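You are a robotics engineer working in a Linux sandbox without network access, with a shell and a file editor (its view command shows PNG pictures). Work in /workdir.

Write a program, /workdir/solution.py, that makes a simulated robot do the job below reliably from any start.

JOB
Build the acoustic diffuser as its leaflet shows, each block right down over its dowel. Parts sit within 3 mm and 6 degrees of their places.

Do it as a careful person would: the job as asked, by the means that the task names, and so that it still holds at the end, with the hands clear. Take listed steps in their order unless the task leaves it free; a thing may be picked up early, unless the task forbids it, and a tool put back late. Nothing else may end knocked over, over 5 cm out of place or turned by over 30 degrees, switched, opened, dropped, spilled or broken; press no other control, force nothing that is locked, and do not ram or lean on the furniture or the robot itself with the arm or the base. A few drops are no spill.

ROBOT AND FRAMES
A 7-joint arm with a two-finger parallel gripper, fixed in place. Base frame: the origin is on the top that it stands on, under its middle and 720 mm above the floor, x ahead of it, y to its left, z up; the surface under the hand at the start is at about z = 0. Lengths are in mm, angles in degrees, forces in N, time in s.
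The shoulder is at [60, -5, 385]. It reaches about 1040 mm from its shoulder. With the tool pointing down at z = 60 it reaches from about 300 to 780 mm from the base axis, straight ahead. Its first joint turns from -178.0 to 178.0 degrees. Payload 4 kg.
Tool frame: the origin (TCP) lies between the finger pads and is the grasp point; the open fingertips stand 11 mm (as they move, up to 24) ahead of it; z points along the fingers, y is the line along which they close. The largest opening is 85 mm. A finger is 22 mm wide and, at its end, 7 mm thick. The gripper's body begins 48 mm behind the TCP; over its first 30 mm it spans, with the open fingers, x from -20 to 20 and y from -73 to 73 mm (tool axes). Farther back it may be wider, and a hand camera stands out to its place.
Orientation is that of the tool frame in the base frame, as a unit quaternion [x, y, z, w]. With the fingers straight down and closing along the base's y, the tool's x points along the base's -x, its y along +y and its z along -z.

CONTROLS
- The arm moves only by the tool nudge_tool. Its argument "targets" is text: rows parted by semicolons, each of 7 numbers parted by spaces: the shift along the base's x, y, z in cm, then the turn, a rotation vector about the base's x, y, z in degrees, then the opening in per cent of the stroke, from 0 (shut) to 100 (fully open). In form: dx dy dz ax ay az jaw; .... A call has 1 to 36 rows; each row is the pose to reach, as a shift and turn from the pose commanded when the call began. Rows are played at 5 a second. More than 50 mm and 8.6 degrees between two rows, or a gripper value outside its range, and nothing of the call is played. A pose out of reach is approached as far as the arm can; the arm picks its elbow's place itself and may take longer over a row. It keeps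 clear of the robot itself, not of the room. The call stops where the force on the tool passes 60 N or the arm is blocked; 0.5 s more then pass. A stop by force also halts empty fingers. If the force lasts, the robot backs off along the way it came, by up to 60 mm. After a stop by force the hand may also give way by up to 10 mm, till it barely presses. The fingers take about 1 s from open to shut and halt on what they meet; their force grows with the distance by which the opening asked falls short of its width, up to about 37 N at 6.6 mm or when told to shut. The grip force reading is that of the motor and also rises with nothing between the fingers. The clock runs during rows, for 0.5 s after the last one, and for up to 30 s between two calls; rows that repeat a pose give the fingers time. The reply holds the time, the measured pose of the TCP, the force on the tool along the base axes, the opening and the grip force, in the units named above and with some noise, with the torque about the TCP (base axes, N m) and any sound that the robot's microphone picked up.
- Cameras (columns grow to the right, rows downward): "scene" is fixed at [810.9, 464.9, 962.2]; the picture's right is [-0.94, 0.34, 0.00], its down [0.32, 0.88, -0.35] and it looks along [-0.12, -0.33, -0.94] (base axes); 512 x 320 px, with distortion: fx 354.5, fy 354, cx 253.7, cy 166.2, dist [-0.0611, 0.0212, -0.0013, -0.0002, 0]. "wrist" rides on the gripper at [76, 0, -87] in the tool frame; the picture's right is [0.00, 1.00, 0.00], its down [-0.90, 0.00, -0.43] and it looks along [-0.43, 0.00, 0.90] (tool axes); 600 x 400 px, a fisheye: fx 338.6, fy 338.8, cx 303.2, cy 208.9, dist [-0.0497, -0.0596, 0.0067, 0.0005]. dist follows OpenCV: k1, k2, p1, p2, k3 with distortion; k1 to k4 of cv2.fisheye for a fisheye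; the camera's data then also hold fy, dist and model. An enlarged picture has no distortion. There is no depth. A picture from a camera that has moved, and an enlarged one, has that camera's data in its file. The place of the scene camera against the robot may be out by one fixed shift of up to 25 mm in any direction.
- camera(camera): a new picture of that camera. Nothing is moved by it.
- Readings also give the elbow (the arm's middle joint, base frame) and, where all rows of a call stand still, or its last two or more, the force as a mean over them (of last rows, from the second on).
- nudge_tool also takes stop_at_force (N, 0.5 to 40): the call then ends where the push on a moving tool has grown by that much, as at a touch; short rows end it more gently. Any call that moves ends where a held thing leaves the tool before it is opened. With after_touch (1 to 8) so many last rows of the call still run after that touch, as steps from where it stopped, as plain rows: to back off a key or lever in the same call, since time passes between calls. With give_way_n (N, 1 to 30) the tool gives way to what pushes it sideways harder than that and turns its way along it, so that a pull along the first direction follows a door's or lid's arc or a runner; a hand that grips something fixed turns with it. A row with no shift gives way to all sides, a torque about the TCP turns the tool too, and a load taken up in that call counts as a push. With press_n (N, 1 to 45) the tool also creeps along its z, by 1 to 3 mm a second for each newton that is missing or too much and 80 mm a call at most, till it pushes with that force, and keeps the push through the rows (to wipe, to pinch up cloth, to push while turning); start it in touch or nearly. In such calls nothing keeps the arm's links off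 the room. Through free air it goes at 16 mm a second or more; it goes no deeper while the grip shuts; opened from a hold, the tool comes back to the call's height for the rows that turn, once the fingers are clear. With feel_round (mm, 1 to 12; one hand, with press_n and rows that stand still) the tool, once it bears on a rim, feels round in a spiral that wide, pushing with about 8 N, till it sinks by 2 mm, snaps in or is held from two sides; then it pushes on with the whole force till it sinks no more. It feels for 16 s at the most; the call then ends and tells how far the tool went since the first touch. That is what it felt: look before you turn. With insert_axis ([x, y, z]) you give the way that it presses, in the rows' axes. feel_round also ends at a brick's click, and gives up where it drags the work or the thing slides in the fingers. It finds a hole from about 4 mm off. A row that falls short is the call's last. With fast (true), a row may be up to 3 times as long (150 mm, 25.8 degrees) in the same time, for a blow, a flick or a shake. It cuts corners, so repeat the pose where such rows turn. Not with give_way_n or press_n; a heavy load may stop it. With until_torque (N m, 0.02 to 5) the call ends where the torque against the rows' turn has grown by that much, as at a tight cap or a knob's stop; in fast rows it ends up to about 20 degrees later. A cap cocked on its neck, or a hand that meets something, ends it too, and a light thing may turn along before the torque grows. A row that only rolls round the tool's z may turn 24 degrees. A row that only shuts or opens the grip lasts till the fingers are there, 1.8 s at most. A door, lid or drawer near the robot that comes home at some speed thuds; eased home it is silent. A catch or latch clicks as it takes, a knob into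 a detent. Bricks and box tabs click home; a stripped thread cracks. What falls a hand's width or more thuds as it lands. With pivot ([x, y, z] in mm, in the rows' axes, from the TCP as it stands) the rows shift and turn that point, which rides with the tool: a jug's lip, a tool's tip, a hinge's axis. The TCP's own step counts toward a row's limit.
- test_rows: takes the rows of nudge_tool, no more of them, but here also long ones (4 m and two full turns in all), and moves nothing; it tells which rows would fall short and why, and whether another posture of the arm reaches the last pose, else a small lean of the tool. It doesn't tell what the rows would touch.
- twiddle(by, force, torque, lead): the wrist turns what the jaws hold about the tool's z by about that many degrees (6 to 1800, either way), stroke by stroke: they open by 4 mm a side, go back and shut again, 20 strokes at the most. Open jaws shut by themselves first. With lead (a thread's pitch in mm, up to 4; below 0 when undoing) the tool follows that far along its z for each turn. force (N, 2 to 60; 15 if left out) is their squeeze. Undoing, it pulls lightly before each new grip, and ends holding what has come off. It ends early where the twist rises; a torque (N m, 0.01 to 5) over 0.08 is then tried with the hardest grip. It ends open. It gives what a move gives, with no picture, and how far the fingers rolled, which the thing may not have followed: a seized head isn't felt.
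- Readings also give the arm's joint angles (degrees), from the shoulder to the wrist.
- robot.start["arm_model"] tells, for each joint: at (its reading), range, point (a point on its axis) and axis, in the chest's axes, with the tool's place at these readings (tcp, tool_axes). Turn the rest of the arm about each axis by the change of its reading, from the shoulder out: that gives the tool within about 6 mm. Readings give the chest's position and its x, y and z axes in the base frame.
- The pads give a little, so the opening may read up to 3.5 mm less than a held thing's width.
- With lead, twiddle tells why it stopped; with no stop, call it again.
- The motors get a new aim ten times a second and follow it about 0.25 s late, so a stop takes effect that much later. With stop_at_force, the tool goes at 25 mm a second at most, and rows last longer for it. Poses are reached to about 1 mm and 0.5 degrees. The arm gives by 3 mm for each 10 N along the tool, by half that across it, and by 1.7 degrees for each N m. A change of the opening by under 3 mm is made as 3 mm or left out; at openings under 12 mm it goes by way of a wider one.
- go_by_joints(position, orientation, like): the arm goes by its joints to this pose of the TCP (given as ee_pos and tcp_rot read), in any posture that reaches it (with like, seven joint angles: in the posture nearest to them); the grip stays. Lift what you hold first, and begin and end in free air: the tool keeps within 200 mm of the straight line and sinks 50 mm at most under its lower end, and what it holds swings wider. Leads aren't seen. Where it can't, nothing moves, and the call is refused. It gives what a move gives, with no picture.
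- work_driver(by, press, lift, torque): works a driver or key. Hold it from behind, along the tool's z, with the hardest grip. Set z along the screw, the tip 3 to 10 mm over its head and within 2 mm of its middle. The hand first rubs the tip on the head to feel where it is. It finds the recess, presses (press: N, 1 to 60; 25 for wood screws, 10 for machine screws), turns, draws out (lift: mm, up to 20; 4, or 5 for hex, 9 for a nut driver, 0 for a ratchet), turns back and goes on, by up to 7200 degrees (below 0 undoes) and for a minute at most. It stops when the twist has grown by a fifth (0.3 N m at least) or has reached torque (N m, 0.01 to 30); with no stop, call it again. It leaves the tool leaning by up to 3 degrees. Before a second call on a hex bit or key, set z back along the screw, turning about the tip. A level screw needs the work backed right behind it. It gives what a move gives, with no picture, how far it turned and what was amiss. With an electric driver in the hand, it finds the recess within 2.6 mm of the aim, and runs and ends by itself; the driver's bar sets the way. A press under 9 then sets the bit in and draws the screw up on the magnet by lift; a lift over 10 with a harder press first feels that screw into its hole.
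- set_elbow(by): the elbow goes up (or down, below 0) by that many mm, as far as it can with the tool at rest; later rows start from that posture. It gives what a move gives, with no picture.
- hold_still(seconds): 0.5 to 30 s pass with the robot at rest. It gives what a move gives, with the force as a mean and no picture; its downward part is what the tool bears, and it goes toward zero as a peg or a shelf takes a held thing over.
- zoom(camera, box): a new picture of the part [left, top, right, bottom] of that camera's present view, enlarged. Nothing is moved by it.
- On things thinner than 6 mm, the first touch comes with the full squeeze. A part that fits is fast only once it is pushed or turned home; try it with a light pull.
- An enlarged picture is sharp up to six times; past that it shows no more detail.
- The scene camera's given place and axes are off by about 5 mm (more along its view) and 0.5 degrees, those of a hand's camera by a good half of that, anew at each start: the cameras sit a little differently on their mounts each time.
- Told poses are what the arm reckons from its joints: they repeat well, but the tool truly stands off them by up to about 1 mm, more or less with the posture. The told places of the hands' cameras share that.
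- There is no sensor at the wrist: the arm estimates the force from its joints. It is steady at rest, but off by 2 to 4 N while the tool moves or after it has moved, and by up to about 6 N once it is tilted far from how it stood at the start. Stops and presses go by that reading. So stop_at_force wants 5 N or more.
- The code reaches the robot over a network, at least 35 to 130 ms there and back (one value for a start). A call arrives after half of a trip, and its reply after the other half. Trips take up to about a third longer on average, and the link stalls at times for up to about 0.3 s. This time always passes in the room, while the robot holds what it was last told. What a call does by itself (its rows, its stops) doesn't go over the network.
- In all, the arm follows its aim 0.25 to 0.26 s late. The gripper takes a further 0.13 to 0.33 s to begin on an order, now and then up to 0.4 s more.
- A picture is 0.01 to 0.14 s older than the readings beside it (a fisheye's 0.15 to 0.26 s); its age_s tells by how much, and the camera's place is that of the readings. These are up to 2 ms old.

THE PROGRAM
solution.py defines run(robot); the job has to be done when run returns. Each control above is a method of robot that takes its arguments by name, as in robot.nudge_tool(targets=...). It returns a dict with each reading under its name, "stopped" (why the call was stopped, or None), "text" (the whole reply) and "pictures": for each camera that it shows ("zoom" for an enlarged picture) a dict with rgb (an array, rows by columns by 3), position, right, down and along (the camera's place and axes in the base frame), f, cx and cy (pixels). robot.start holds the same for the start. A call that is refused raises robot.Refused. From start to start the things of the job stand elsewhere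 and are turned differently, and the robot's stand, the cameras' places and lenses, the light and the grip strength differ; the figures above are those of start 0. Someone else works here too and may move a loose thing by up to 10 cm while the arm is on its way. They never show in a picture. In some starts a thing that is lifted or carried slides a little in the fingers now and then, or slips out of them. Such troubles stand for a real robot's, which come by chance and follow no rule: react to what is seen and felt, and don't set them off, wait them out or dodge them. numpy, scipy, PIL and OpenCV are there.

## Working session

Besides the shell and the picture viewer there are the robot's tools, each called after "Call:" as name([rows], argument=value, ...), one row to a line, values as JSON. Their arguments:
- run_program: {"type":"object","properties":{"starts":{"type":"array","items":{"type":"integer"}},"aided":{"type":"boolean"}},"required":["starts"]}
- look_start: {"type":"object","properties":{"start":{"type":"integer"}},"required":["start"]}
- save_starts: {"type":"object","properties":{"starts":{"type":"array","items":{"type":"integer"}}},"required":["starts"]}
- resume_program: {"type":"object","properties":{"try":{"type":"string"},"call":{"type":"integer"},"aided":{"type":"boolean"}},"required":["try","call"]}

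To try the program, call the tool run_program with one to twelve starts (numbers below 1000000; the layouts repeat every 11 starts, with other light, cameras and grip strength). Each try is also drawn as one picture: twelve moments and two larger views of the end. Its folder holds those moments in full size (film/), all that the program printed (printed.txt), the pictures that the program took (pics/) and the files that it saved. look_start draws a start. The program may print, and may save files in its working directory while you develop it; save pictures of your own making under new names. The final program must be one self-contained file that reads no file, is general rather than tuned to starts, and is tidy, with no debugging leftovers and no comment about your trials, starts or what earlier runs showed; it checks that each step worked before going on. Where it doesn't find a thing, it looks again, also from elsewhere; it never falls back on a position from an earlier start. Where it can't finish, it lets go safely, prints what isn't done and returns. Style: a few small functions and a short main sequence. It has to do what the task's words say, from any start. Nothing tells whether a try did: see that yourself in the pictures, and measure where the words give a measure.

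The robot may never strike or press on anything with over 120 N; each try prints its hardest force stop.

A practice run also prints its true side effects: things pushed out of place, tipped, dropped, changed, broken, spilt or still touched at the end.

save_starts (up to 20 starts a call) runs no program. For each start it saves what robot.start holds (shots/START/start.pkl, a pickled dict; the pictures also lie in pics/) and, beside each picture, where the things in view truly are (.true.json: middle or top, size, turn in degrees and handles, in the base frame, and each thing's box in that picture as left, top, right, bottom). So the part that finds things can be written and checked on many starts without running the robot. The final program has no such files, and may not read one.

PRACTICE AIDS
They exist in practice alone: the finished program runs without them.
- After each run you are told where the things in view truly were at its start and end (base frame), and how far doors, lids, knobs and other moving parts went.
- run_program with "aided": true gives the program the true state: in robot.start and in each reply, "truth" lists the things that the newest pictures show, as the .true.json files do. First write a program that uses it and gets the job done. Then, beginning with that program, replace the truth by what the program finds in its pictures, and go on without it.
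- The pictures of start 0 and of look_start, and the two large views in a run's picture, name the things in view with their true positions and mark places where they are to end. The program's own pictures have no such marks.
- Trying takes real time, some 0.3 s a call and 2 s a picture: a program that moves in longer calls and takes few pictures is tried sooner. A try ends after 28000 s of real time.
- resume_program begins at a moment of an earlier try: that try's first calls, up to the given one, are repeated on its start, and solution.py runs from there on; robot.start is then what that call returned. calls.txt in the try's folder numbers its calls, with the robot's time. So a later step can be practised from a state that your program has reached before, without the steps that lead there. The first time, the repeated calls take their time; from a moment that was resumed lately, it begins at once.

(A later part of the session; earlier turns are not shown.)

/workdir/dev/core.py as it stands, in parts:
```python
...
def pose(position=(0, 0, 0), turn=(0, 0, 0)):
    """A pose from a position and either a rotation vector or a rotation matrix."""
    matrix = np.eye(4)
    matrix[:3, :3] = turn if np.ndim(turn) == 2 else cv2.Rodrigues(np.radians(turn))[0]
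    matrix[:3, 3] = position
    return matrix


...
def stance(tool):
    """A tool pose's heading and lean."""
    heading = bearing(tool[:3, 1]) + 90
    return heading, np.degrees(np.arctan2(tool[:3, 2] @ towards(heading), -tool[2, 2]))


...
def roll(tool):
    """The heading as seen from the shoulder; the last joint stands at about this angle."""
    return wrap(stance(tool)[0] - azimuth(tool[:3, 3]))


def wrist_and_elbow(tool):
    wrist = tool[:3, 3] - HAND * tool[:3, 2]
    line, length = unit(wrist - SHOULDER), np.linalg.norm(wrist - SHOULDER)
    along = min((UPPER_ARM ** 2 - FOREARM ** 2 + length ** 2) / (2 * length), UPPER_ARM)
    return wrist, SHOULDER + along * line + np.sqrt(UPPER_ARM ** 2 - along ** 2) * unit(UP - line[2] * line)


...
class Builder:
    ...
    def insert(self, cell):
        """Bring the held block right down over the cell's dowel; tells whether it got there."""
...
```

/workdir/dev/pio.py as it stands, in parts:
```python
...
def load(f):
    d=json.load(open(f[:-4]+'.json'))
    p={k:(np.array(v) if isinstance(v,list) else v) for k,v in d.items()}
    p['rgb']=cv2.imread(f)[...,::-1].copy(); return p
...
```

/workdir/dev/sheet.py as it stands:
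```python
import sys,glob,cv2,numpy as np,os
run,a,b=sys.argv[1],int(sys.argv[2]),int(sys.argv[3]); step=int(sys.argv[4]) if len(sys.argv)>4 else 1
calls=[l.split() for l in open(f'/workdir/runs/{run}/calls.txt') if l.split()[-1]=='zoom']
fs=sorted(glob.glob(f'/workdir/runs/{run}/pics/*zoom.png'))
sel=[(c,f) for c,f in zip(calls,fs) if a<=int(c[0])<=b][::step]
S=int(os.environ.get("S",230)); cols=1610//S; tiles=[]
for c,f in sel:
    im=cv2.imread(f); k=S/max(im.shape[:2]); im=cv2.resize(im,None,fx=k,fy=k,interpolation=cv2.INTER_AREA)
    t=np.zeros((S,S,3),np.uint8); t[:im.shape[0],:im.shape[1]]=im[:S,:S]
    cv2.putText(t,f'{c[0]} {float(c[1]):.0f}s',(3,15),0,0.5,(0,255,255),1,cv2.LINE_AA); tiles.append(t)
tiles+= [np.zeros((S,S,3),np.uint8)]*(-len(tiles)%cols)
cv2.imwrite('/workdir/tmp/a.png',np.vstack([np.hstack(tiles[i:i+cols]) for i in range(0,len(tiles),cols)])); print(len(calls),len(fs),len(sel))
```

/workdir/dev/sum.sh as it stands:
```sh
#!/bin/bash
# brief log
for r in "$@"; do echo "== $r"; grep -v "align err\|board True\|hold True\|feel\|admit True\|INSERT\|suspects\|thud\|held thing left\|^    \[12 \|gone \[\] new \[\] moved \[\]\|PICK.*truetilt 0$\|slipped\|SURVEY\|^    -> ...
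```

Call:
run_program(starts=[30,31,32,33,34,35], aided=true)

```text
start 30: the program ran to its end; ended at 2307 s after 895 calls; force stops 0; side effects: sky tall3 on the floor; picture: runs/020_start30/film.png
truly, at the start (base frame, mm): diffuser board middle [679.0, 166.0, 17.0], turned 45.0 degrees; short diffuser block middle [847.0, 81.0, 15.0], turned 144.0 degrees; short diffuser block middle [703.0, 334.0, 15.0], turned -167.0 degrees; short diffuser block middle [833.0, -28.0, 15.0], turned 100.0 degrees; low diffuser block middle [605.0, 418.0, 28.0], turned 70.0 degrees; low diffuser block middle [729.0, 19.0, 28.0], turned -121.0 degrees; low diffuser block middle [537.0, 376.0, 28.0], turned 156.0 degrees; medium diffuser block middle [479.0, 112.0, 40.0], turned 158.0 degrees; medium diffuser block middle [749.0, -59.0, 40.0], turned 123.0 degrees; medium diffuser block middle [519.0, 258.0, 40.0], turned 120.0 degrees; tall diffuser block middle [639.0, -43.0, 53.0], turned 155.0 degrees; tall diffuser block middle [366.0, 198.0, 53.0], turned 162.0 degrees; tall diffuser block middle [721.0, -121.0, 53.0], turned 136.0 degrees; white jumper plug middle [445.0, 403.0, 7.0], turned 135.0 degrees; white jumper lead middle [351.0, 334.0, 3.0]; white jumper plug middle [420.0, 428.0, 7.0], turned 135.0 degrees
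truly, at the end (base frame, mm): diffuser board middle [679.0, 166.0, 17.0], turned 45.0 degrees; short diffuser block middle [659.0, 103.0, 35.0], turned -45.0 degrees; short diffuser block middle [714.0, 213.0, 35.0], turned 135.0 degrees; short diffuser block middle [632.0, 186.0, 35.0], turned 45.0 degrees; low diffuser block middle [687.0, 241.0, 48.0], turned 135.0 degrees; low diffuser block middle [660.0, 158.0, 48.0], turned 135.0 degrees; low diffuser block middle [715.0, 158.0, 48.0], turned 135.0 degrees; medium diffuser block middle [687.0, 186.0, 60.0], turned -135.0 degrees; medium diffuser block middle [687.0, 131.0, 60.0], turned 135.0 degrees; medium diffuser block middle [605.0, 158.0, 60.0], turned 135.0 degrees; tall diffuser block middle [660.0, 213.0, 73.0], turned 135.0 degrees; tall diffuser block middle [632.0, 130.0, 73.0], turned 45.0 degrees; tall diffuser block middle [1082.0, -197.0, -701.0], turned -124.0 degrees; diffuser leaflet middle [422.0, -59.0, 133.0], turned 136.0 degrees

start 31: the program ran to its end; ended at 1634 s after 658 calls; force stops 0; side effects: sky tall3 on the floor; picture: runs/020_start31/film.png
truly, at the start (base frame, mm): diffuser board middle [705.0, 221.0, 17.0], turned 59.0 degrees; short diffuser block middle [690.0, 21.0, 15.0], turned 142.0 degrees; short diffuser block middle [532.0, 316.0, 15.0], turned 145.0 degrees; short diffuser block middle [844.0, 80.0, 15.0], turned 104.0 degrees; low diffuser block middle [489.0, 367.0, 28.0], turned 155.0 degrees; low diffuser block middle [589.0, 62.0, 28.0], turned 129.0 degrees; low diffuser block middle [436.0, 322.0, 28.0], turned -53.0 degrees; medium diffuser block middle [502.0, 221.0, 40.0], turned 113.0 degrees; medium diffuser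 block middle [788.0, -28.0, 40.0], turned 125.0 degrees; medium diffuser block middle [488.0, 112.0, 40.0], turned -122.0 degrees; tall diffuser block middle [720.0, -68.0, 53.0], turned 147.0 degrees; tall diffuser block middle [343.0, 154.0, 53.0], turned -24.0 degrees; tall diffuser block middle [751.0, -139.0, 53.0], turned -170.0 degrees; diffuser leaflet middle [468.0, -99.0, 133.0], turned 137.0 degrees
truly, at the end (base frame, mm): diffuser board middle [705.0, 221.0, 17.0], turned 59.0 degrees; short diffuser block middle [654.0, 229.0, 35.0], turned 59.0 degrees; short diffuser block middle [701.0, 155.0, 35.0], turned 149.0 degrees; short diffuser block middle [728.0, 276.0, 35.0], turned 149.0 degrees; low diffuser block middle [695.0, 296.0, 48.0], turned 59.0 degrees; low diffuser block middle [742.0, 222.0, 48.0], turned -121.0 degrees; low diffuser block middle [688.0, 208.0, 48.0], turned -121.0 degrees; medium diffuser block middle [721.0, 189.0, 60.0], turned 149.0 degrees; medium diffuser block middle [708.0, 242.0, 60.0], turned 149.0 degrees; medium diffuser block middle [634.0, 196.0, 60.0], turned -121.0 degrees; tall diffuser block middle [675.0, 262.0, 73.0], turned 59.0 degrees; tall diffuser block middle [668.0, 175.0, 73.0], turned -121.0 degrees

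start 32: the program ran to its end; ended at 1108 s after 373 calls; force stops 0; side effects: sky short2 on the floor; picture: runs/020_start32/film.png
truly, at the start (base frame, mm): diffuser board middle [539.0, 238.0, 17.0], turned -151.0 degrees; short diffuser block middle [609.0, 408.0, 15.0], turned -140.0 degrees; short diffuser block middle [417.0, 125.0, 15.0], turned 131.0 degrees; short diffuser block middle [583.0, 465.0, 15.0], turned -121.0 degrees; low diffuser block middle [346.0, 101.0, 28.0], turned -128.0 degrees; low diffuser block middle [702.0, 333.0, 28.0], turned -32.0 degrees; low diffuser block middle [441.0, 64.0, 28.0], turned -151.0 degrees; medium diffuser block middle [604.0, 89.0, 40.0], turned -142.0 degrees; medium diffuser block middle [750.0, 388.0, 40.0], turned -96.0 degrees; medium diffuser block middle [555.0, 21.0, 40.0], turned 154.0 degrees; tall diffuser block middle [716.0, 162.0, 53.0], turned -146.0 degrees; tall diffuser block middle [483.0, 2.0, 53.0], turned 111.0 degrees; tall diffuser block middle [779.0, 315.0, 53.0], turned -149.0 degrees; white jumper lead middle [373.0, -73.0, 3.0]; white jumper plug middle [304.0, 21.0, 7.0], turned -135.0 degrees; white jumper plug middle [279.0, -5.0, 7.0], turned -135.0 degrees
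truly, at the end (base frame, mm): diffuser board middle [539.0, 238.0, 17.0], turned -151.0 degrees; short diffuser block middle [575.0, 293.0, 35.0], turned -151.0 degrees; short diffuser block middle [1076.0, 1313.0, -705.0], turned 159.0 degrees; short diffuser block middle [492.0, 202.0, 35.0], turned -62.0 degrees; low diffuser block middle [346.0, 101.0, 28.0], turned -128.0 degrees; low diffuser block middle [702.0, 333.0, 28.0], turned -32.0 degrees; low diffuser block middle [441.0, 64.0, 28.0], turned -151.0 degrees; medium diffuser block middle [604.0, 89.0, 40.0], turned -142.0 degrees; medium diffuser block middle [750.0, 388.0, 40.0], turned -96.0 degrees; medium diffuser block middle [555.0, 21.0, 40.0], turned 154.0 degrees; tall diffuser block middle [716.0, 162.0, 53.0], turned -146.0 degrees; tall diffuser block middle [483.0, 2.0, 53.0], turned 111.0 degrees; tall diffuser block middle [779.0, 315.0, 53.0], turned -149.0 degrees; diffuser leaflet middle [808.0, 34.0, 133.0], turned -135.0 degrees

start 33: the program ran to its end; ended at 846 s after 441 calls; force stops 0; side effects: none; picture: runs/020_start33/film.png
truly, at the start (base frame, mm): diffuser board middle [737.0, 255.0, 17.0], turned 134.0 degrees; short diffuser block middle [821.0, 116.0, 15.0], turned 118.0 degrees; short diffuser block middle [535.0, 276.0, 15.0], turned -139.0 degrees; short diffuser block middle [846.0, 48.0, 15.0], turned 115.0 degrees; low diffuser block middle [637.0, 366.0, 28.0], turned 48.0 degrees; low diffuser block middle [704.0, 109.0, 28.0], turned 151.0 degrees; low diffuser block middle [468.0, 324.0, 28.0], turned 148.0 degrees; medium diffuser block middle [491.0, 190.0, 40.0], turned -54.0 degrees; medium diffuser block middle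 [782.0, -31.0, 40.0], turned -92.0 degrees; medium diffuser block middle [373.0, 168.0, 40.0], turned 22.0 degrees; tall diffuser block middle [615.0, 52.0, 53.0], turned 159.0 degrees; tall diffuser block middle [355.0, 248.0, 53.0], turned -175.0 degrees; tall diffuser block middle [704.0, -57.0, 53.0], turned 148.0 degrees; diffuser leaflet middle [495.0, -79.0, 133.0], turned 128.0 degrees
truly, at the end (base frame, mm): diffuser board middle [738.0, 254.0, 17.0], turned 134.0 degrees; short diffuser block middle [717.0, 207.0, 35.0], turned 134.0 degrees; short diffuser block middle [801.0, 233.0, 35.0], turned -46.0 degrees; short diffuser block middle [692.0, 291.0, 35.0], turned 134.0 degrees; low diffuser block middle [745.0, 235.0, 48.0], turned 134.0 degrees; low diffuser block middle [747.0, 290.0, 48.0], turned 134.0 degrees; low diffuser block middle [663.0, 264.0, 48.0], turned 134.0 degrees; medium diffuser block middle [718.0, 263.0, 60.0], turned -46.0 degrees; medium diffuser block middle [745.0, 179.0, 60.0], turned -46.0 degrees; medium diffuser block middle [774.0, 261.0, 60.0], turned 134.0 degrees; tall diffuser block middle [691.0, 235.0, 73.0], turned -136.0 degrees; tall diffuser block middle [773.0, 206.0, 73.0], turned -136.0 degrees; tall diffuser block middle [719.0, 318.0, 73.0], turned -136.0 degrees

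start 34: the program ran to its end; ended at 818 s after 417 calls; force stops 0; side effects: none; picture: runs/020_start34/film.png
truly, at the start (base frame, mm): diffuser board middle [649.0, 157.0, 17.0], turned 46.0 degrees; short diffuser block middle [804.0, 203.0, 15.0], turned -31.0 degrees; short diffuser block middle [686.0, 318.0, 15.0], turned 164.0 degrees; short diffuser block middle [856.0, 74.0, 15.0], turned 173.0 degrees; low diffuser block middle [528.0, 228.0, 28.0], turned 175.0 degrees; low diffuser block middle [750.0, 38.0, 28.0], turned -47.0 degrees; low diffuser block middle [457.0, 318.0, 28.0], turned 99.0 degrees; medium diffuser block middle [508.0, 89.0, 40.0], turned 127.0 degrees; medium diffuser block middle [793.0, -60.0, 40.0], turned -95.0 degrees; medium diffuser block middle [397.0, 272.0, 40.0], turned 11.0 degrees; tall diffuser block middle [685.0, -21.0, 53.0], turned 168.0 degrees; tall diffuser block middle [343.0, 104.0, 53.0], turned -87.0 degrees; tall diffuser block middle [712.0, -127.0, 53.0], turned 120.0 degrees; diffuser leaflet middle [485.0, -122.0, 133.0], turned 136.0 degrees
truly, at the end (base frame, mm): diffuser board middle [649.0, 157.0, 17.0], turned 46.0 degrees; short diffuser block middle [601.0, 177.0, 35.0], turned -45.0 degrees; short diffuser block middle [684.0, 205.0, 35.0], turned -134.0 degrees; short diffuser block middle [630.0, 94.0, 35.0], turned 46.0 degrees; low diffuser block middle [630.0, 149.0, 48.0], turned 136.0 degrees; low diffuser block middle [656.0, 232.0, 48.0], turned 45.0 degrees; low diffuser block middle [685.0, 150.0, 48.0], turned 46.0 degrees; medium diffuser block middle [574.0, 149.0, 60.0], turned 135.0 degrees; medium diffuser block middle [657.0, 122.0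, 60.0], turned -44.0 degrees; medium diffuser block middle [657.0, 177.0, 60.0], turned 45.0 degrees; tall diffuser block middle [712.0, 178.0, 73.0], turned -134.0 degrees; tall diffuser block middle [628.0, 204.0, 73.0], turned 135.0 degrees; tall diffuser block middle [602.0, 121.0, 73.0], turned 46.0 degrees; diffuser leaflet middle [485.0, -122.0, 133.0], turned 136.0 degrees

start 35: the program ran to its end; ended at 873 s after 452 calls; force stops 0; side effects: none; picture: runs/020_start35/film.png
truly, at the start (base frame, mm): diffuser board middle [734.0, 226.0, 17.0], turned 49.0 degrees; short diffuser block middle [686.0, 25.0, 15.0], turned -34.0 degrees; short diffuser block middle [645.0, 353.0, 15.0], turned -18.0 degrees; short diffuser block middle [877.0, -5.0, 15.0], turned 146.0 degrees; low diffuser block middle [593.0, 443.0, 28.0], turned -90.0 degrees; low diffuser block middle [723.0, -30.0, 28.0], turned 126.0 degrees; low diffuser block middle [501.0, 363.0, 28.0], turned -134.0 degrees; medium diffuser block middle [552.0, 286.0, 40.0], turned 101.0 degrees; medium diffuser block middle [809.0, -36.0, 40.0], turned 132.0 degrees; medium diffuser block middle [464.0, 217.0, 40.0], turned 178.0 degrees; tall diffuser block middle [621.0, 77.0, 53.0], turned 128.0 degrees; tall diffuser block middle [369.0, 263.0, 53.0], turned -53.0 degrees; tall diffuser block middle [768.0, -112.0, 53.0], turned -126.0 degrees; diffuser leaflet middle [477.0, -63.0, 133.0], turned 130.0 degrees; white jumper lead middle [351.0, 334.0, 3.0]; white jumper plug middle [445.0, 403.0, 7.0], turned 135.0 degrees
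truly, at the end (base frame, mm): diffuser board middle [734.0, 226.0, 17.0], turned 49.0 degrees; short diffuser block middle [720.0, 161.0, 35.0], turned 140.0 degrees; short diffuser block middle [686.0, 242.0, 35.0], turned -41.0 degrees; short diffuser block middle [766.0, 276.0, 35.0], turned 140.0 degrees; low diffuser block middle [716.0, 216.0, 48.0], turned 140.0 degrees; low diffuser block middle [737.0, 301.0, 48.0], turned 139.0 degrees; low diffuser block middle [771.0, 221.0, 48.0], turned -40.0 degrees; medium diffuser block middle [741.0, 246.0, 60.0], turned 139.0 degrees; medium diffuser block middle [661.0, 212.0, 60.0], turned 139.0 degrees; medium diffuser block middle [745.0, 191.0, 60.0], turned -130.0 degrees; tall diffuser block middle [796.0, 250.0, 73.0], turned 140.0 degrees; tall diffuser block middle [690.0, 187.0, 73.0], turned -131.0 degrees; tall diffuser block middle [712.0, 271.0, 73.0], turned -131.0 degrees
```

```bash
cd /workdir; W=150 dev/sum.sh 020_start30 | grep -v "fallen m 0.[0-6]\|inspect True [^S]*$" | head -70
```

```text
== 020_start30
    [16 30s] gone [] new ['medium(517.6,258.2,39.8/31 tilt 0)'] moved [] doubted []
    [42 81s] fallen m 0.96 short(699.1,336.0,16.6/11 tilt 1) tt 0
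    [46 96s] gone [] new [] moved ['short(698.9,345.3,14.4/12 tilt 0) by 10'] doubted []
[52 107s] TROUBLE in pick: the grasp missed
    [67 141s] fallen m 0.83 short(699.7,403.5,17.0/-83 tilt 1) tt 0
[77 168s] *** DROP short [711.31 210.21 204.1 ] [-1.28  2.16  0.  ] 8 8
[100 224s] UNTWIST [82.6, 77.5, 90.9, 47.5, -34.3, 89.4, -77.2]
    [122 283s] fallen m 0.97 short(704.6,223.0,47.1/-163 tilt 58) tt 57
    [122 283s] admit False [ -3.35   1.88  19.13   2.25  74.38 128.39]
[122 283s] PICK short(704.6,223.0,47.1/87 tilt 58) lean -37 roll 86 blean 20 tt 57
    [140 321s] admit False [ 0.78  1.45  3.96 -0.19 -1.07 -0.35]
[140 321s] TROUBLE in fit: the block does not sit in its cell
    [149 342s] inspect True [0.94 0.94] SEATED
  ..placed x1
[183 396s] *** FALSE REJECT short (0, 0)
[183 396s] TROUBLE in advance: made-up rejection
    [192 415s] inspect True [0.98 1.  ] SEATED
[192 415s] TROUBLE in advance: no short block is to be seen
  ..placed x1
[224 464s] *** DROP low [604.65 417.9  204.39] [ 3.7  -0.83  0.  ] 1 18
    [244 500s] fallen m 0.99 low(748.6,440.3,17.8/-116 tilt 91) tt 90
  ..placed x1
[264 543s] PICK low(748.6,440.3,17.8/64 tilt 89) lean 31 roll 32 blean 90 tt 90
[279 577s] LEFT low(603.4,417.6,19.0/38 tilt 90)
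[279 577s] PICK low(603.4,417.6,19.0/-128 tilt 90) lean -30 roll -89 blean 60 tt 90
    [292 609s] STOP stopped in row 7: the arm was blocked (upper arm on something outside); the commanded pose pos [621.5, 391.4, 70.1] F [0.2, 0.7, 1
[294 611s] LEFT low(603.4,417.6,27.5/98 tilt 0)
    [296 616s] gone [] new [] moved ['low(619.5,409.5,26.8/4 tilt 0) by 18'] doubted []
[296 616s] TROUBLE in pick: things no longer stand as planned
  ..placed x4
    [400 776s] gone ['tall(720.0,-121.4,52.1/46 tilt 0)'] new [] moved [] doubted ['tall(720.0,-121.4,52.1/46 tilt 0)']
    [410 798s] fallen m 0.96 tall(693.0,-94.6,19.2/-42 tilt 90) tt 90
  ..placed x1
[522 1150s] PICK tall(693.7,-94.3,19.9/100 tilt 90) lean -0 roll -42 blean 90 tt 90
[537 1200s] LEFT tall(507.4,243.2,19.0/29 tilt 90)
[582 1328s] PICK tall(508.6,244.6,21.0/101 tilt 90) lean -30 roll -0 blean 60 tt 90
[597 1379s] LEFT tall(535.9,375.7,52.5/38 tilt 0)
[599 1382s] UNTWIST [64.3, 53.0, 36.7, 131.9, 14.1, -61.9, -32.8]
  ..placed x1
[717 1721s] TROUBLE in advance: no tall block is to be seen
[761 1865s] TROUBLE in advance: no tall block is to be seen
[805 2004s] TROUBLE in advance: no tall block is to be seen
[849 2153s] TROUBLE in advance: no tall block is to be seen
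[893 2291s] TROUBLE in advance: no tall block is to be seen
Not done, 1 blocks are not set: no tall block is to be seen.
END cpu 695
```

```bash
cd /workdir && W=150 dev/sum.sh 020_start31 020_start32 | grep -v "fallen m 0.[0-6]\|inspect True [^S]*$\|UNTWIST" | head -80; grep -n "thud\|DROP" runs/020_start3[012]/log.txt | cut -c1-140
```

```text
== 020_start31
  ..placed x2
[62 104s] *** FALSE REJECT short (0, 0)
[62 104s] TROUBLE in advance: made-up rejection
    [71 124s] inspect True [0.97 1.  ] SEATED
[71 124s] TROUBLE in advance: no short block is to be seen
  ..placed x3
[146 249s] *** DROP medium [633.37 196.85 254.1 ] [ 3.98 -0.83  0.  ] 19 19
    [166 292s] fallen m 0.98 medium(522.3,16.5,19.6/58 tilt 90) tt 90
  ..placed x2
[208 367s] PICK medium(522.0,16.1,19.1/-172 tilt 90) lean 0 roll 137 blean 90 tt 90
[223 406s] LEFT medium(436.7,321.4,19.0/40 tilt 90)
[223 406s] PICK medium(436.7,321.4,19.0/40 tilt 90) lean -30 roll 0 blean 60 tt 90
    [225 418s] gone [] new [] moved ['medium(436.1,322.1,18.4/-133 tilt 90) by 80'] doubted []
[225 418s] TROUBLE in pick: things no longer stand as planned
[225 418s] PICK medium(436.1,322.1,18.4/47 tilt 90) lean -0 roll -0 blean -90 tt 90
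[240 453s] LEFT medium(436.7,321.4,19.0/7 tilt 90)
[240 453s] PICK medium(436.7,321.4,19.0/7 tilt 90) lean 45 roll 31 blean -45 tt 90
[255 492s] LEFT medium(496.1,166.1,40.0/111 tilt 0)
  ..placed x1
[297 567s] *** FALSE REJECT tall (0, 1)
[297 567s] TROUBLE in advance: made-up rejection
    [306 586s] inspect True [0.93 0.8 ] SEATED
[316 602s] *** DROP tall [722.34 -39.69 255.39] [-8.91  2.15  0.  ] 2 13
    [324 614s] gone ['tall(751.3,-138.2,52.4/10 tilt 0)'] new [] moved [] doubted ['tall(751.3,-138.2,52.4/10 tilt 0)']
    [336 642s] fallen m 0.95 tall(737.0,-98.4,51.8/35 tilt 0) tt 0
  ..placed x1
[452 955s] TROUBLE in advance: no tall block is to be seen
[503 1119s] TROUBLE in advance: no tall block is to be seen
[553 1281s] TROUBLE in advance: no tall block is to be seen
[603 1452s] TROUBLE in advance: no tall block is to be seen
[656 1615s] TROUBLE in advance: no tall block is to be seen
Not done, 1 blocks are not set: no tall block is to be seen.
END cpu 508
== 020_start32
    [16 30s] gone ['short(583.1,465.1,14.7/-31 tilt 0)'] new ['short(585.9,495.3,15.1/-33 tilt 0)'] moved [] doubted ['short(583.1,465.1,14.7/-31 tilt
[16 30s] TROUBLE in pick: things no longer stand as planned
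    [18 35s] gone ['short(585.9,495.3,15.1/-33 tilt 0)'] new ['short(591.9,556.8,14.6/-31 tilt 0)'] moved [] doubted ['short(585.9,495.3,15.1/-33 tilt
  ..placed x1
[49 83s] *** FALSE REJECT short (3, 1)
[49 83s] TROUBLE in advance: made-up rejection
    [58 103s] inspect True [0.97 1.  ] SEATED
[68 122s] TROUBLE in hover: the block has slid too far in the fingers
[75 140s] LEFT short(598.5,437.8,15.0/39 tilt 0)
[85 155s] *** DROP short [601.69 329.37 190.6 ] [4.27 8.4  0.  ] 5 10
[155 368s] TROUBLE in advance: no short block is to be seen
[206 537s] TROUBLE in advance: no short block is to be seen
    [218 576s] gone [] new [] moved ['medium(749.4,386.4,39.7/-6 tilt 0) by 5'] doubted []
    [223 590s] gone ['medium(749.4,386.4,39.7/-6 tilt 0)'] new [] moved [] doubted ['medium(749.4,386.4,39.7/-6 tilt 0)']
    [243 664s] fallen m 0.97 medium(751.1,387.2,41.2/83 tilt 0) tt 0
[268 746s] TROUBLE in advance: no short block is to be seen
[318 913s] TROUBLE in advance: no short block is to be seen
    [355 1042s] gone [] new [] moved ['tall(721.7,159.4,52.3/34 tilt 0) by 5'] doubted []
    [357 1047s] gone [] new [] moved ['tall(716.9,164.2,52.1/34 tilt 0) by 7'] doubted []
[371 1096s] TROUBLE in advance: no short block is to be seen
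Not done, 10 blocks are not set: no short block is to be seen.
END cpu 382
runs/020_start30/log.txt:31:[77 168s] *** DROP short [711.31 210.21 204.1 ] [-1.28  2.16  0.  ] 8 8
runs/020_start30/log.txt:113:[224 464s] *** DROP low [604.65 417.9  204.39] [ 3.7  -0.83  0.  ] 1 18
runs/020_start30/log.txt:114:    [225] heard: thud
runs/020_start30/log.txt:230:    [394] heard: thud, thud
runs/020_start31/log.txt:96:[146 249s] *** DROP medium [633.37 196.85 254.1 ] [ 3.98 -0.83  0.  ] 19 19
runs/020_start31/log.txt:97:    [147] heard: thud
runs/020_start31/log.txt:209:[316 602s] *** DROP tall [722.34 -39.69 255.39] [-8.91  2.15  0.  ] 2 13
runs/020_start31/log.txt:210:    [317] heard: thud, thud
runs/020_start32/log.txt:50:[85 155s] *** DROP short [601.69 329.37 190.6 ] [4.27 8.4  0.  ] 5 10
runs/020_start32/log.txt:51:    [86] heard: thud
runs/020_start32/log.txt:52:    [87] heard: thud
```

```bash
cd /workdir && sed -n '140,160p;222,250p' runs/020_start30/log.txt | cut -c1-260; python3 - <<'E'
import pickle,numpy as np
C=pickle.load(open('/workdir/runs/020_start30/calls.pkl','rb'))
for n,k,r in C:
    if (279<=n<=294 or 388<=n<=397) and k!='zoom': print(n,k,r['ee_pos'],r['joint angles'],'elbow',r['elbow'],r['opening'],r['force'],(r['stopped'] or '')[:150])
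E
S=320 python3 dev/sheet.py 020_start30 386 412
```

```text
    [270 559s] feel True z 33.9 short 0.5 F [-0.8, -0.8, 1.7]
    [272 561s] hold True change [ 0.4   1.01 -0.27  0.05  0.05 -0.49] m 1.00
[272 561s] SET_DOWN
    [274 569s] hold True change [-0.26 -0.09  0.4   0.03 -0.01 -0.23] m 1.00
    [275 569s] board False [ 0.  0.  0.  0. -0. -0.] m [1.   0.03]
    [277 575s] feel False z 19.0 short 10.3 F [-0.5, -0.5, 1.8]
[279 577s] LEFT low(603.4,417.6,19.0/38 tilt 90)
[279 577s] MAKE_WAY ['low(603.4,417.6,19.0/38 tilt 90)']
[279 577s] PICK low(603.4,417.6,19.0/-128 tilt 90) lean -30 roll -89 grip [-19.87   0.    38.97] blean 60 err [-1.59 -0.36  0.  ] truetilt 90
    TRUE tilted low di [605.0, 418.0, 19.0] 37.0 90
    [285 593s] feel True z 38.6 short 0.4 F [0.0, -0.2, 1.0]
    [287 595s] hold True change [-0.68 -0.28 -0.43  0.02  0.26  0.01] m 0.96
[287 595s] SET_DOWN
    [289 605s] hold True change [ 0.47  0.62  0.11 -0.1  -0.11  0.11] m 1.00
    [290 605s] board False [ 0.  0.  0.  0. -0. -0.] m [0. 0.]
    [292 609s] STOP stopped in row 7: the arm was blocked (upper arm on something outside); the commanded pose pos [621.5, 391.4, 70.1] F [0.2, 0.7, 1.1] open 38.0 J [-13.9, 100.3, -75.7, 63.8, 30.4, 42.2, 84.5]
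    [292 609s] feel False z 30.5 short 33.0 F [0.2, 0.7, 1.1]
[294 611s] LEFT low(603.4,417.6,27.5/98 tilt 0)
[294 611s] PICK low(603.4,417.6,27.5/8 tilt 0) lean 0 roll -30 grip [ 0.    0.   58.44] blean 0 err [-16.59   7.64  -0.5 ] truetilt 0
    [296 616s] gone [] new [] moved ['low(619.5,409.5,26.8/4 tilt 0) by 18'] doubted []
[296 616s] TROUBLE in pick: things no longer stand as planned
    [381 746s] feel True z 20.3 short 4.1 F [-1.8, -0.1, 7.9]
    [384 749s] admit True [-0.51  0.19 -0.29  0.02  0.29  0.06]
[384 749s] PLACED (1, 0)
[384 749s] PICK tall(638.6,-43.5,52.6/-25 tilt 0) lean -0 roll -21 grip [  0.     0.   108.44] blean 0 err [-0.39 -0.48 -0.44] truetilt 0
    [390 760s] feel True z 107.2 short 0.6 F [0.4, 0.3, 0.6]
    [392 762s] hold True change [0.47 0.09 0.76 0.16 0.01 0.  ] m 0.99
[392 762s] INSERT (0, 1)
    [393 763s] STOP stopped in row 5: the held thing left the tool; the commanded pose is now the measured one pos [638.1, -33.8, 252.9] F [0.2, -0.1, 0.6] open 0.0 J [0.7, 43.6, 8.0, 70.3, -5.8, 66.2, -18.9]
    [394] heard: thud, thud
[395 766s] TROUBLE in move: the block slipped out of the fingers
[395 766s] SURVEY True True True ['tall'] [638.69 -34.21 197.72]
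    TRUE tilted tall d [694.0, -95.0, 19.0] -51.0 90
    TRUE tilted tall d [1082.0, -197.0, -701.0] -124.0 90
    [398 771s] gone [] new [] moved [] doubted ['tall(720.0,-121.4,52.1/46 tilt 0)']
    [400 776s] gone ['tall(720.0,-121.4,52.1/46 tilt 0)'] new [] moved [] doubted ['tall(720.0,-121.4,52.1/46 tilt 0)']
    [404 786s] inspect True [0.43 0.67] 
    [404 786s] suspects tall 400 [[691.0, -90.0, 30.0]]
    [410 798s] suspects tall 40 [[691.0, -90.0, 30.0]]
    [410 798s] fallen m 0.96 tall(693.0,-94.6,19.2/-42 tilt 90) err [-1.02  0.43  0.19] truetilt 90
    [420 828s] inspect True [0.48 0.67] 
    [420 828s] suspects tall 400 [[335.0, -302.0, 142.0], [399.0, 334.0, 110.0]]
    [427 848s] suspects tall 40 [[335.0, -298.0, 70.0]]
    [427 848s] fallen m 0.33 tall(323.2,-294.7,67.9/39 tilt 0) err [-370.78 -199.68   48.93] truetilt 90
    [433 877s] suspects tall 40 [[363.0, 362.0, 142.0]]
    [433 877s] fallen m 0.37 tall(342.9,373.5,112.3/135 tilt 90) err [-23.11 175.54  59.26] truetilt 0
    [443 912s] inspect True [0.5  0.65] 
    [443 912s] suspects tall 400 [[311.0, -146.0, 30.0], [259.0, -106.0, 30.0]]
    [449 932s] suspects tall 40 [[307.0, -166.0, 142.0]]
    [449 932s] fallen m 0.31 tall(304.9,-168.1,131.7/-50 tilt 89) err [ -61.06 -366.09   78.75] truetilt 0
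279 nudge_tool [595.7, 411.1, 78.9] [37.4, 57.1, -0.1, 91.3, 13.9, 0.9, -13.7] elbow [343.9, 209.9, 613.1] 65.1 [0.1, 0.0, 1.3] 
280 nudge_tool [610.4, 408.0, 149.1] [23.0, 73.8, -3.5, 32.1, -25.8, 82.7, -71.2] elbow [434.0, 153.0, 503.2] 65.1 [-0.6, -0.9, 0.2] 
282 nudge_tool [611.0, 407.1, 83.3] [22.8, 78.8, -3.7, 33.0, -26.0, 77.2, -68.6] elbow [442.0, 155.1, 467.0] 48.1 [-0.5, -0.2, -0.6] 
284 nudge_tool [610.6, 408.3, 66.7] [23.0, 80.3, -3.7, 32.5, -26.1, 76.3, -68.2] elbow [444.0, 156.9, 455.9] 48.1 [0.3, 0.0, 1.0] 
285 nudge_tool [611.0, 408.7, 38.6] [23.0, 83.4, -3.7, 30.6, -26.2, 75.3, -67.6] elbow [447.0, 158.0, 434.0] 48.1 [0.0, -0.2, 1.0] 
286 nudge_tool [611.0, 408.7, 38.7] [23.0, 83.3, -3.7, 30.6, -26.2, 75.2, -67.5] elbow [447.0, 158.0, 434.0] 38.0 [-0.1, -0.2, 1.3] 
288 nudge_tool [605.3, 398.6, 149.7] [-15.2, 93.2, -77.3, 69.9, 28.8, 42.5, 76.1] elbow [463.2, -120.0, 367.0] 38.0 [0.8, 0.8, 0.9] 
291 nudge_tool [614.7, 393.2, 68.9] [-14.1, 100.8, -75.8, 64.4, 30.1, 42.1, 83.8] elbow [460.1, -110.9, 311.9] 38.0 [0.6, -1.2, 0.9] 
292 nudge_tool [621.5, 391.4, 70.1] [-13.9, 100.3, -75.7, 63.8, 30.4, 42.2, 84.5] elbow [460.0, -110.0, 315.1] 38.0 [0.2, 0.7, 1.1] stopped in row 7: the arm was blocked (upper arm on something outside); the commanded pose is now the measured one
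293 nudge_tool [622.5, 390.5, 69.5] [-13.9, 100.2, -75.6, 63.5, 30.4, 42.5, 84.4] elbow [461.0, -109.0, 316.0] 47.7 [0.0, 0.0, 0.9] 
294 nudge_tool [616.4, 391.4, 107.1] [-14.9, 96.6, -75.8, 67.0, 29.1, 42.1, 81.1] elbow [462.0, -116.9, 342.0] 47.7 [-0.3, 0.2, 0.2] 
389 nudge_tool [637.5, -42.5, 134.5] [-0.7, 52.5, 6.8, 76.4, -6.6, 51.4, -15.8] elbow [394.1, -8.9, 640.1] 48.1 [-0.9, -0.7, 0.9] 
390 nudge_tool [637.7, -42.8, 107.2] [-0.8, 55.0, 6.5, 77.0, -6.9, 48.4, -15.6] elbow [404.8, -9.9, 626.1] 48.1 [0.4, 0.3, 0.6] 
391 nudge_tool [637.8, -42.7, 107.5] [-0.8, 54.9, 6.5, 77.0, -6.9, 48.4, -15.6] elbow [404.8, -9.9, 626.1] 38.0 [0.3, 0.5, 0.9] 
393 nudge_tool [638.1, -33.8, 252.9] [0.7, 43.6, 8.0, 70.3, -5.8, 66.2, -18.9] elbow [351.0, -2.2, 689.0] 0.0 [0.2, -0.1, 0.6] stopped in row 5: the held thing left the tool; the commanded pose is now the measured one
394 nudge_tool [638.2, -33.3, 252.8] [0.7, 43.7, 7.9, 70.3, -5.8, 66.3, -18.9] elbow [351.0, -2.2, 689.0] 47.7 [0.5, 0.1, 0.7] 
395 nudge_tool [638.3, -34.2, 298.2] [0.6, 41.3, 8.2, 66.1, -5.5, 72.8, -19.1] elbow [338.1, -1.8, 699.9] 47.7 [-0.4, -0.9, 0.9] 
396 nudge_tool [638.4, -34.0, 297.9] [0.6, 41.3, 8.2, 66.1, -5.5, 72.8, -19.1] elbow [339.3, -1.8, 700.1] 47.7 [-0.4, -0.9, 0.8] 
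397 nudge_tool [639.3, -34.6, 329.5] [24.7, 51.0, 37.7, 54.2, -0.6, 87.1, -100.5] elbow [361.8, 131.0, 645.9] 85.3 [-0.1, 0.2, 2.5] 
373 373 11
```

View /workdir/tmp/a.png

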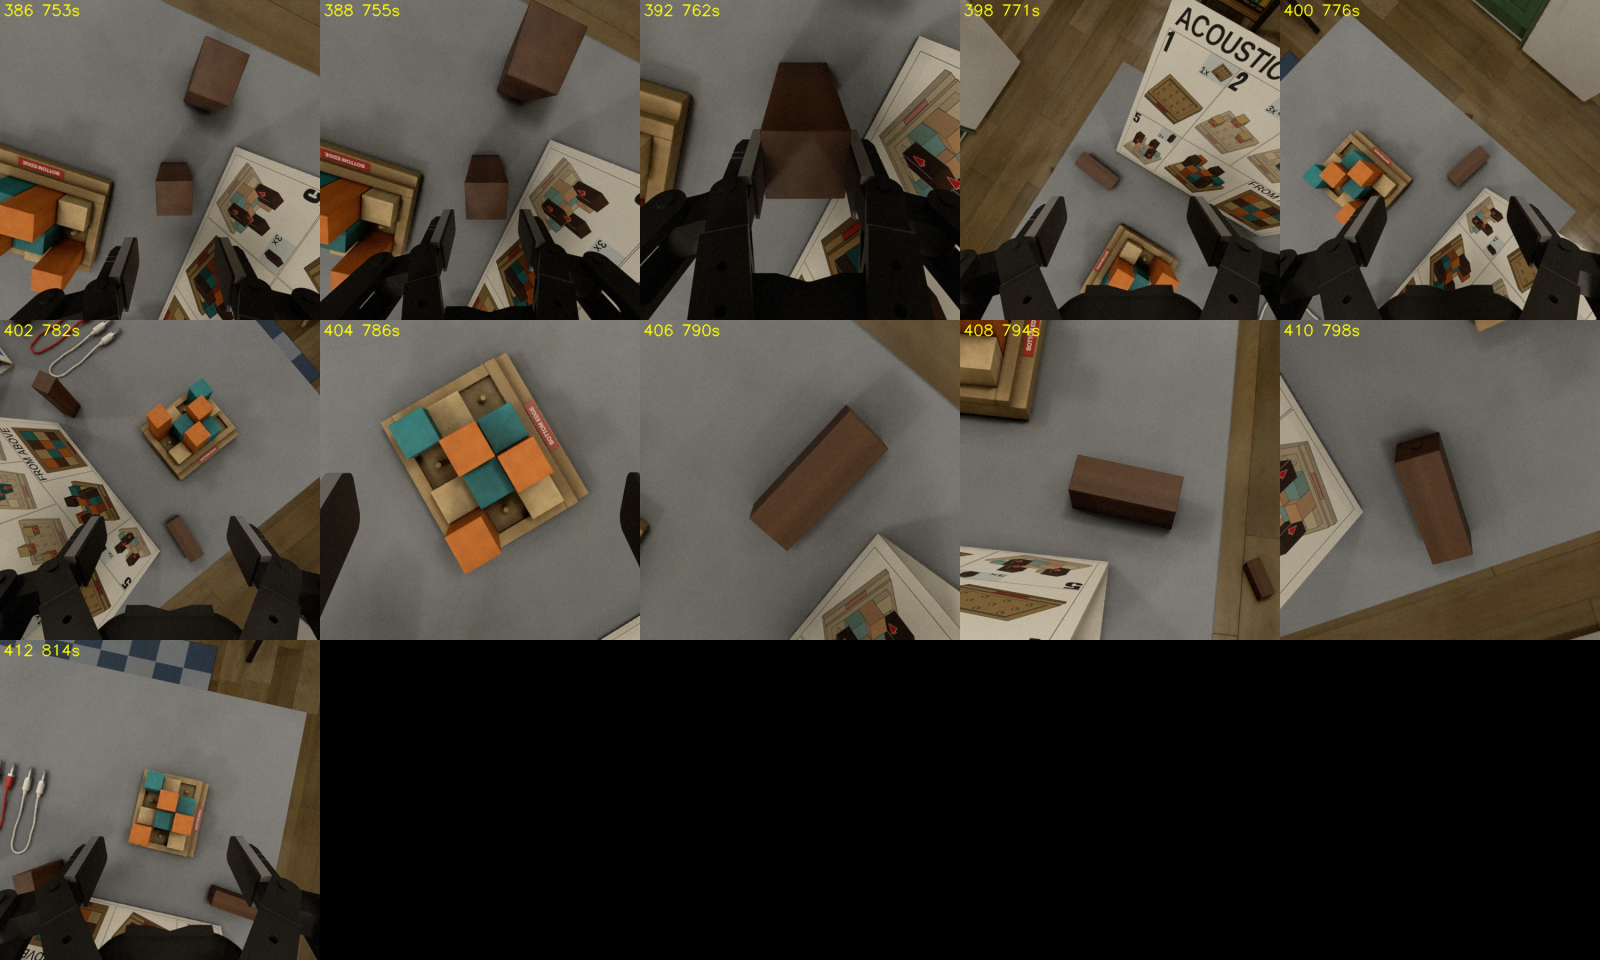

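```bash
cd /workdir && cat > tmp/t24.py <<'E'
import sys; sys.path.insert(0,'dev')
from ev import *
rows=[]
for f in sorted(glob.glob('runs/0[12]*/calls.pkl')):
    if f<'runs/014': continue
    for n,k,r in pickle.load(open(f,'rb')):
        if k=='zoom' or 'elbow' not in r: continue
        T=pose(r['ee_pos'],Rotation.from_quat(r['tcp_rot']).as_matrix()); w,e=wrist_and_elbow(T)
        rows.append((f[5:-10],n,r['elbow'][2],e[2],np.linalg.norm(e-r['elbow']),stance(T)[1],roll(T),T[2,3],r['joint angles'],r['stopped']))
z=np.array([r[2] for r in rows]); d=np.array([r[3]-r[2] for r in rows])
print(len(rows),'elbow z pct',np.percentile(z,[0,0.1,1,5,25,50]),'deficit pct',np.percentile(d,[50,75,95,99,99.9,100]))
last=None
for r in sorted(rows,key=lambda r:r[2])[:400]:
    key=(r[0],r[1]//12)
    if last is None: last=set()
    if key in last: continue
    last.add(key); print(r[0],r[1],'z %.0f model %.0f dist %.0f lean %.0f roll %.0f tz %.0f'%r[2:8],r[8])
    if len(last)>28: break
print([ (r[0],r[1],r[9][:90]) for r in rows if r[9] and 'blocked' in r[9]])
E
python3 tmp/t24.py
```

```text
6660 elbow z pct [265.9  317.85 415.77 460.   540.   597.9 ] deficit pct [  4.78  16.15  57.4  140.41 234.6  433.56]
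016_start24 239 z 266 model 340 dist 109 lean 61 roll -62 tz 29 [32.6, 105.5, 88.4, 26.2, -31.3, 63.1, -92.2]
016_start24 240 z 266 model 342 dist 110 lean 61 roll -61 tz 29 [32.6, 105.5, 88.4, 26.2, -31.3, 63.1, -92.2]
020_start30 291 z 312 model 477 dist 258 lean 60 roll 62 tz 69 [-14.1, 100.8, -75.8, 64.4, 30.1, 42.1, 83.8]
017_start25 135 z 319 model 390 dist 138 lean 60 roll 29 tz 30 [-3.0, 99.8, -60.4, 40.3, 0.4, 14.8, 80.0]
014_start15 343 z 319 model 553 dist 400 lean 60 roll 0 tz 97 [-6.9, 99.7, -64.0, 128.1, 175.8, 80.3, -100.0]
017_start29 298 z 329 model 507 dist 301 lean 60 roll -61 tz 63 [68.4, 96.9, 70.5, 86.6, -30.5, 32.9, -80.6]
014_start14 156 z 330 model 763 dist 516 lean 41 roll -48 tz 312 [85.2, 96.9, 134.4, 109.5, 95.0, -92.8, -175.3]
017_start14 496 z 341 model 389 dist 92 lean 46 roll -65 tz 33 [32.9, 95.2, 66.1, 29.0, -23.0, 61.3, -85.4]
017_start14 88 z 354 model 471 dist 234 lean 60 roll -31 tz 34 [65.8, 93.5, 59.2, 77.6, -19.6, -2.4, -65.7]
017_start25 187 z 364 model 467 dist 219 lean 60 roll -30 tz 29 [63.4, 92.1, 55.6, 76.9, -44.7, -5.0, -36.7]
016_start24 427 z 364 model 506 dist 284 lean 60 roll -31 tz 43 [94.7, 92.1, 58.6, 97.5, -7.3, -13.0, -82.1]
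020_start35 162 z 369 model 419 dist 105 lean 44 roll 121 tz 41 [-4.7, 92.9, -55.4, 33.7, 23.9, 93.4, 125.2]
014_start14 150 z 372 model 774 dist 498 lean 20 roll -58 tz 306 [69.9, 91.1, 138.2, 103.0, 100.8, -117.5, -175.4]
017_start29 221 z 374 model 490 dist 207 lean -45 roll 118 tz 42 [49.5, 90.7, 68.0, 62.2, 144.4, -44.3, -69.4]
017_start25 388 z 375 model 515 dist 284 lean 60 roll -31 tz 51 [85.9, 90.5, 58.2, 99.0, -6.7, -14.2, -80.8]
017_start27 346 z 382 model 476 dist 205 lean 60 roll 93 tz 50 [-83.0, 91.1, -52.2, 71.7, 6.1, 63.3, 118.5]
016_start24 470 z 390 model 508 dist 272 lean 60 roll -0 tz 38 [75.5, 88.7, 51.1, 107.8, 5.8, -61.7, -61.3]
017_start14 512 z 391 model 392 dist 3 lean -45 roll 119 tz 35 [26.0, 89.1, 2.2, 26.6, 47.9, 62.9, 80.3]
017_start27 90 z 402 model 457 dist 129 lean 45 roll -93 tz 40 [-2.0, 87.0, 52.2, 50.3, -12.7, 69.6, -106.6]
017_start27 83 z 405 model 425 dist 68 lean 45 roll -27 tz 40 [-17.3, 86.7, 36.2, 38.2, -3.8, 25.1, -50.3]
020_start33 152 z 411 model 538 dist 252 lean 45 roll 61 tz 34 [-17.7, 87.2, -58.2, 84.7, 32.5, 27.4, 70.1]
017_start27 348 z 417 model 515 dist 211 lean 60 roll 93 tz 95 [-84.0, 86.4, -53.7, 75.0, 4.6, 63.9, 116.0]
020_start34 130 z 419 model 447 dist 77 lean 30 roll 120 tz 38 [10.6, 85.9, -38.9, 33.9, 16.1, 83.8, 124.9]
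017_start14 491 z 419 model 479 dist 113 lean 45 roll -65 tz 144 [35.1, 84.5, 66.5, 35.9, -23.7, 64.4, -76.3]
020_start35 206 z 420 model 422 dist 12 lean 21 roll -33 tz 36 [3.4, 85.2, -4.8, 22.5, 19.4, 56.1, -45.2]
017_start25 151 z 423 model 433 dist 48 lean -45 roll 120 tz 36 [31.5, 84.4, 24.0, 41.3, 26.8, 51.4, 81.6]
019_start102 60 z 424 model 437 dist 45 lean 15 roll -26 tz 35 [18.7, 84.2, 35.9, 27.1, -31.4, 59.8, -22.0]
020_start35 80 z 425 model 436 dist 46 lean 30 roll -91 tz 37 [52.1, 84.1, 30.3, 32.2, -1.2, 73.3, -104.5]
017_start27 445 z 426 model 426 dist 4 lean -30 roll 50 tz 38 [-2.1, 84.3, 6.6, 28.2, 12.4, 90.9, 38.6]
[('020_start30', 292, 'stopped in row 7: the arm was blocked (upper arm on something outside); the commanded pose')]
```

```bash
cd /workdir && cat > solution.py <<'E'
def run(robot):
    def say(tag, r): print(tag, r["ee_pos"], r["tcp_rot"], "elbow", r["elbow"], r["joint angles"], r["opening"], r["stopped"], r["time"])
    say("start", robot.start)
    r = robot.set_elbow(by=160); say("lift", r); print(r["text"][:300])
    r = robot.set_elbow(by=160); say("lift2", r); print(r["text"][:300])
    r = robot.nudge_tool(targets="0 0 -4 0 0 0 0; 0.9 -0.5 -8 0 0 0 0; 0.9 -0.5 -8 0 0 0 0"); say("down", r)
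    r = robot.nudge_tool(targets="0 0 -1.5 0 0 0 0; 0 0 -1.5 0 0 0 0", stop_at_force=9); say("down", r)
E
```

```text
(no output)
```

Call:
resume_program(try="020_start30", call=290, aided=true)

```text
start 30: the program ran to its end; ended at 613 s after 4 calls; force stops 0; side effects: sky low1 is still touched; picture: runs/021_start30/film.png
truly, at the start (base frame, mm): diffuser board middle [679.0, 166.0, 17.0], turned 45.0 degrees; short diffuser block middle [847.0, 81.0, 15.0], turned 144.0 degrees; short diffuser block middle [703.0, 334.0, 15.0], turned -167.0 degrees; short diffuser block middle [833.0, -28.0, 15.0], turned 100.0 degrees; low diffuser block middle [605.0, 418.0, 28.0], turned 70.0 degrees; low diffuser block middle [729.0, 19.0, 28.0], turned -121.0 degrees; low diffuser block middle [537.0, 376.0, 28.0], turned 156.0 degrees; medium diffuser block middle [479.0, 112.0, 40.0], turned 158.0 degrees; medium diffuser block middle [749.0, -59.0, 40.0], turned 123.0 degrees; medium diffuser block middle [519.0, 258.0, 40.0], turned 120.0 degrees; tall diffuser block middle [639.0, -43.0, 53.0], turned 155.0 degrees; tall diffuser block middle [366.0, 198.0, 53.0], turned 162.0 degrees; tall diffuser block middle [721.0, -121.0, 53.0], turned 136.0 degrees; white jumper plug middle [445.0, 403.0, 7.0], turned 135.0 degrees; white jumper lead middle [351.0, 334.0, 3.0]; white jumper plug middle [420.0, 428.0, 7.0], turned 135.0 degrees
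truly, at the end (base frame, mm): diffuser board middle [679.0, 166.0, 17.0], turned 45.0 degrees; short diffuser block middle [659.0, 103.0, 35.0], turned -44.0 degrees; short diffuser block middle [714.0, 213.0, 35.0], turned 135.0 degrees; short diffuser block middle [631.0, 185.0, 35.0], turned 45.0 degrees; low diffuser block middle [612.0, 413.0, 43.0], turned -173.0 degrees; low diffuser block middle [660.0, 158.0, 48.0], turned 135.0 degrees; low diffuser block middle [715.0, 158.0, 48.0], turned 135.0 degrees; medium diffuser block middle [479.0, 112.0, 40.0], turned 158.0 degrees; medium diffuser block middle [749.0, -59.0, 40.0], turned 123.0 degrees; medium diffuser block middle [519.0, 258.0, 40.0], turned 120.0 degrees; tall diffuser block middle [639.0, -43.0, 53.0], turned 155.0 degrees; tall diffuser block middle [366.0, 198.0, 53.0], turned 162.0 degrees; tall diffuser block middle [721.0, -121.0, 53.0], turned 136.0 degrees; white jumper plug middle [445.0, 403.0, 7.0], turned 135.0 degrees; white jumper plug middle [420.0, 428.0, 7.0], turned 135.0 degrees; red jumper plug middle [387.0, 461.0, 7.0], turned 135.0 degrees
start [605.3, 398.6, 149.8] [0.571, 0.65, 0.331, -0.377] elbow [463.0, -119.9, 368.0] [-15.2, 93.2, -77.3, 69.9, 28.8, 42.5, 76.1] 38.0 None 605.4
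lift [605.4, 398.6, 150.2] [0.571, 0.65, 0.331, -0.377] elbow [458.0, -1.8, 523.0] [0.6, 71.3, -25.1, 70.9, -50.4, 50.5, 125.5] 38.0 None 609.2
time: 609.2
ee_pos: [605.4, 398.6, 150.2]
tcp_rot: [0.571, 0.65, 0.331, -0.377]
force: [0.3, 0.3, 0.8]
ft_torque: [-0.01, 0.04, 0.26]
opening: 38.0
grip_force: 33.7
joint angles: [0.6, 71.3, -25.1, 70.9, -50.4, 50.5, 125.5]
elbow: [458.0, -1.8, 523.0]
chest position: [-0.1, 0.2, 384.9]
chest axes: [
lift2 [605.3, 398.6, 149.9] [0.571, 0.65, 0.331, -0.377] elbow [449.2, 48.0, 539.0] [7.8, 68.7, -9.9, 71.2, -65.1, 58.7, 131.8] 38.0 None 610.5
time: 610.5
ee_pos: [605.3, 398.6, 149.9]
tcp_rot: [0.571, 0.65, 0.331, -0.377]
force: [-0.2, 0.2, 0.7]
ft_torque: [0.05, 0.07, 0.26]
opening: 38.0
grip_force: 34.5
joint angles: [7.8, 68.7, -9.9, 71.2, -65.1, 58.7, 131.8]
elbow: [449.2, 48.0, 539.0]
out of reach, approached as far as the arm can: r
down [614.4, 393.1, 69.8] [0.571, 0.65, 0.331, -0.377] elbow [469.2, 51.2, 469.9] [7.9, 78.4, -8.8, 64.7, -66.2, 58.8, 135.8] 38.0 None 611.7
down [614.8, 393.2, 54.4] [0.572, 0.649, 0.332, -0.376] elbow [471.1, 51.0, 457.1] [7.9, 80.3, -9.0, 63.3, -66.1, 58.6, 136.3] 38.0 None 613.0
```

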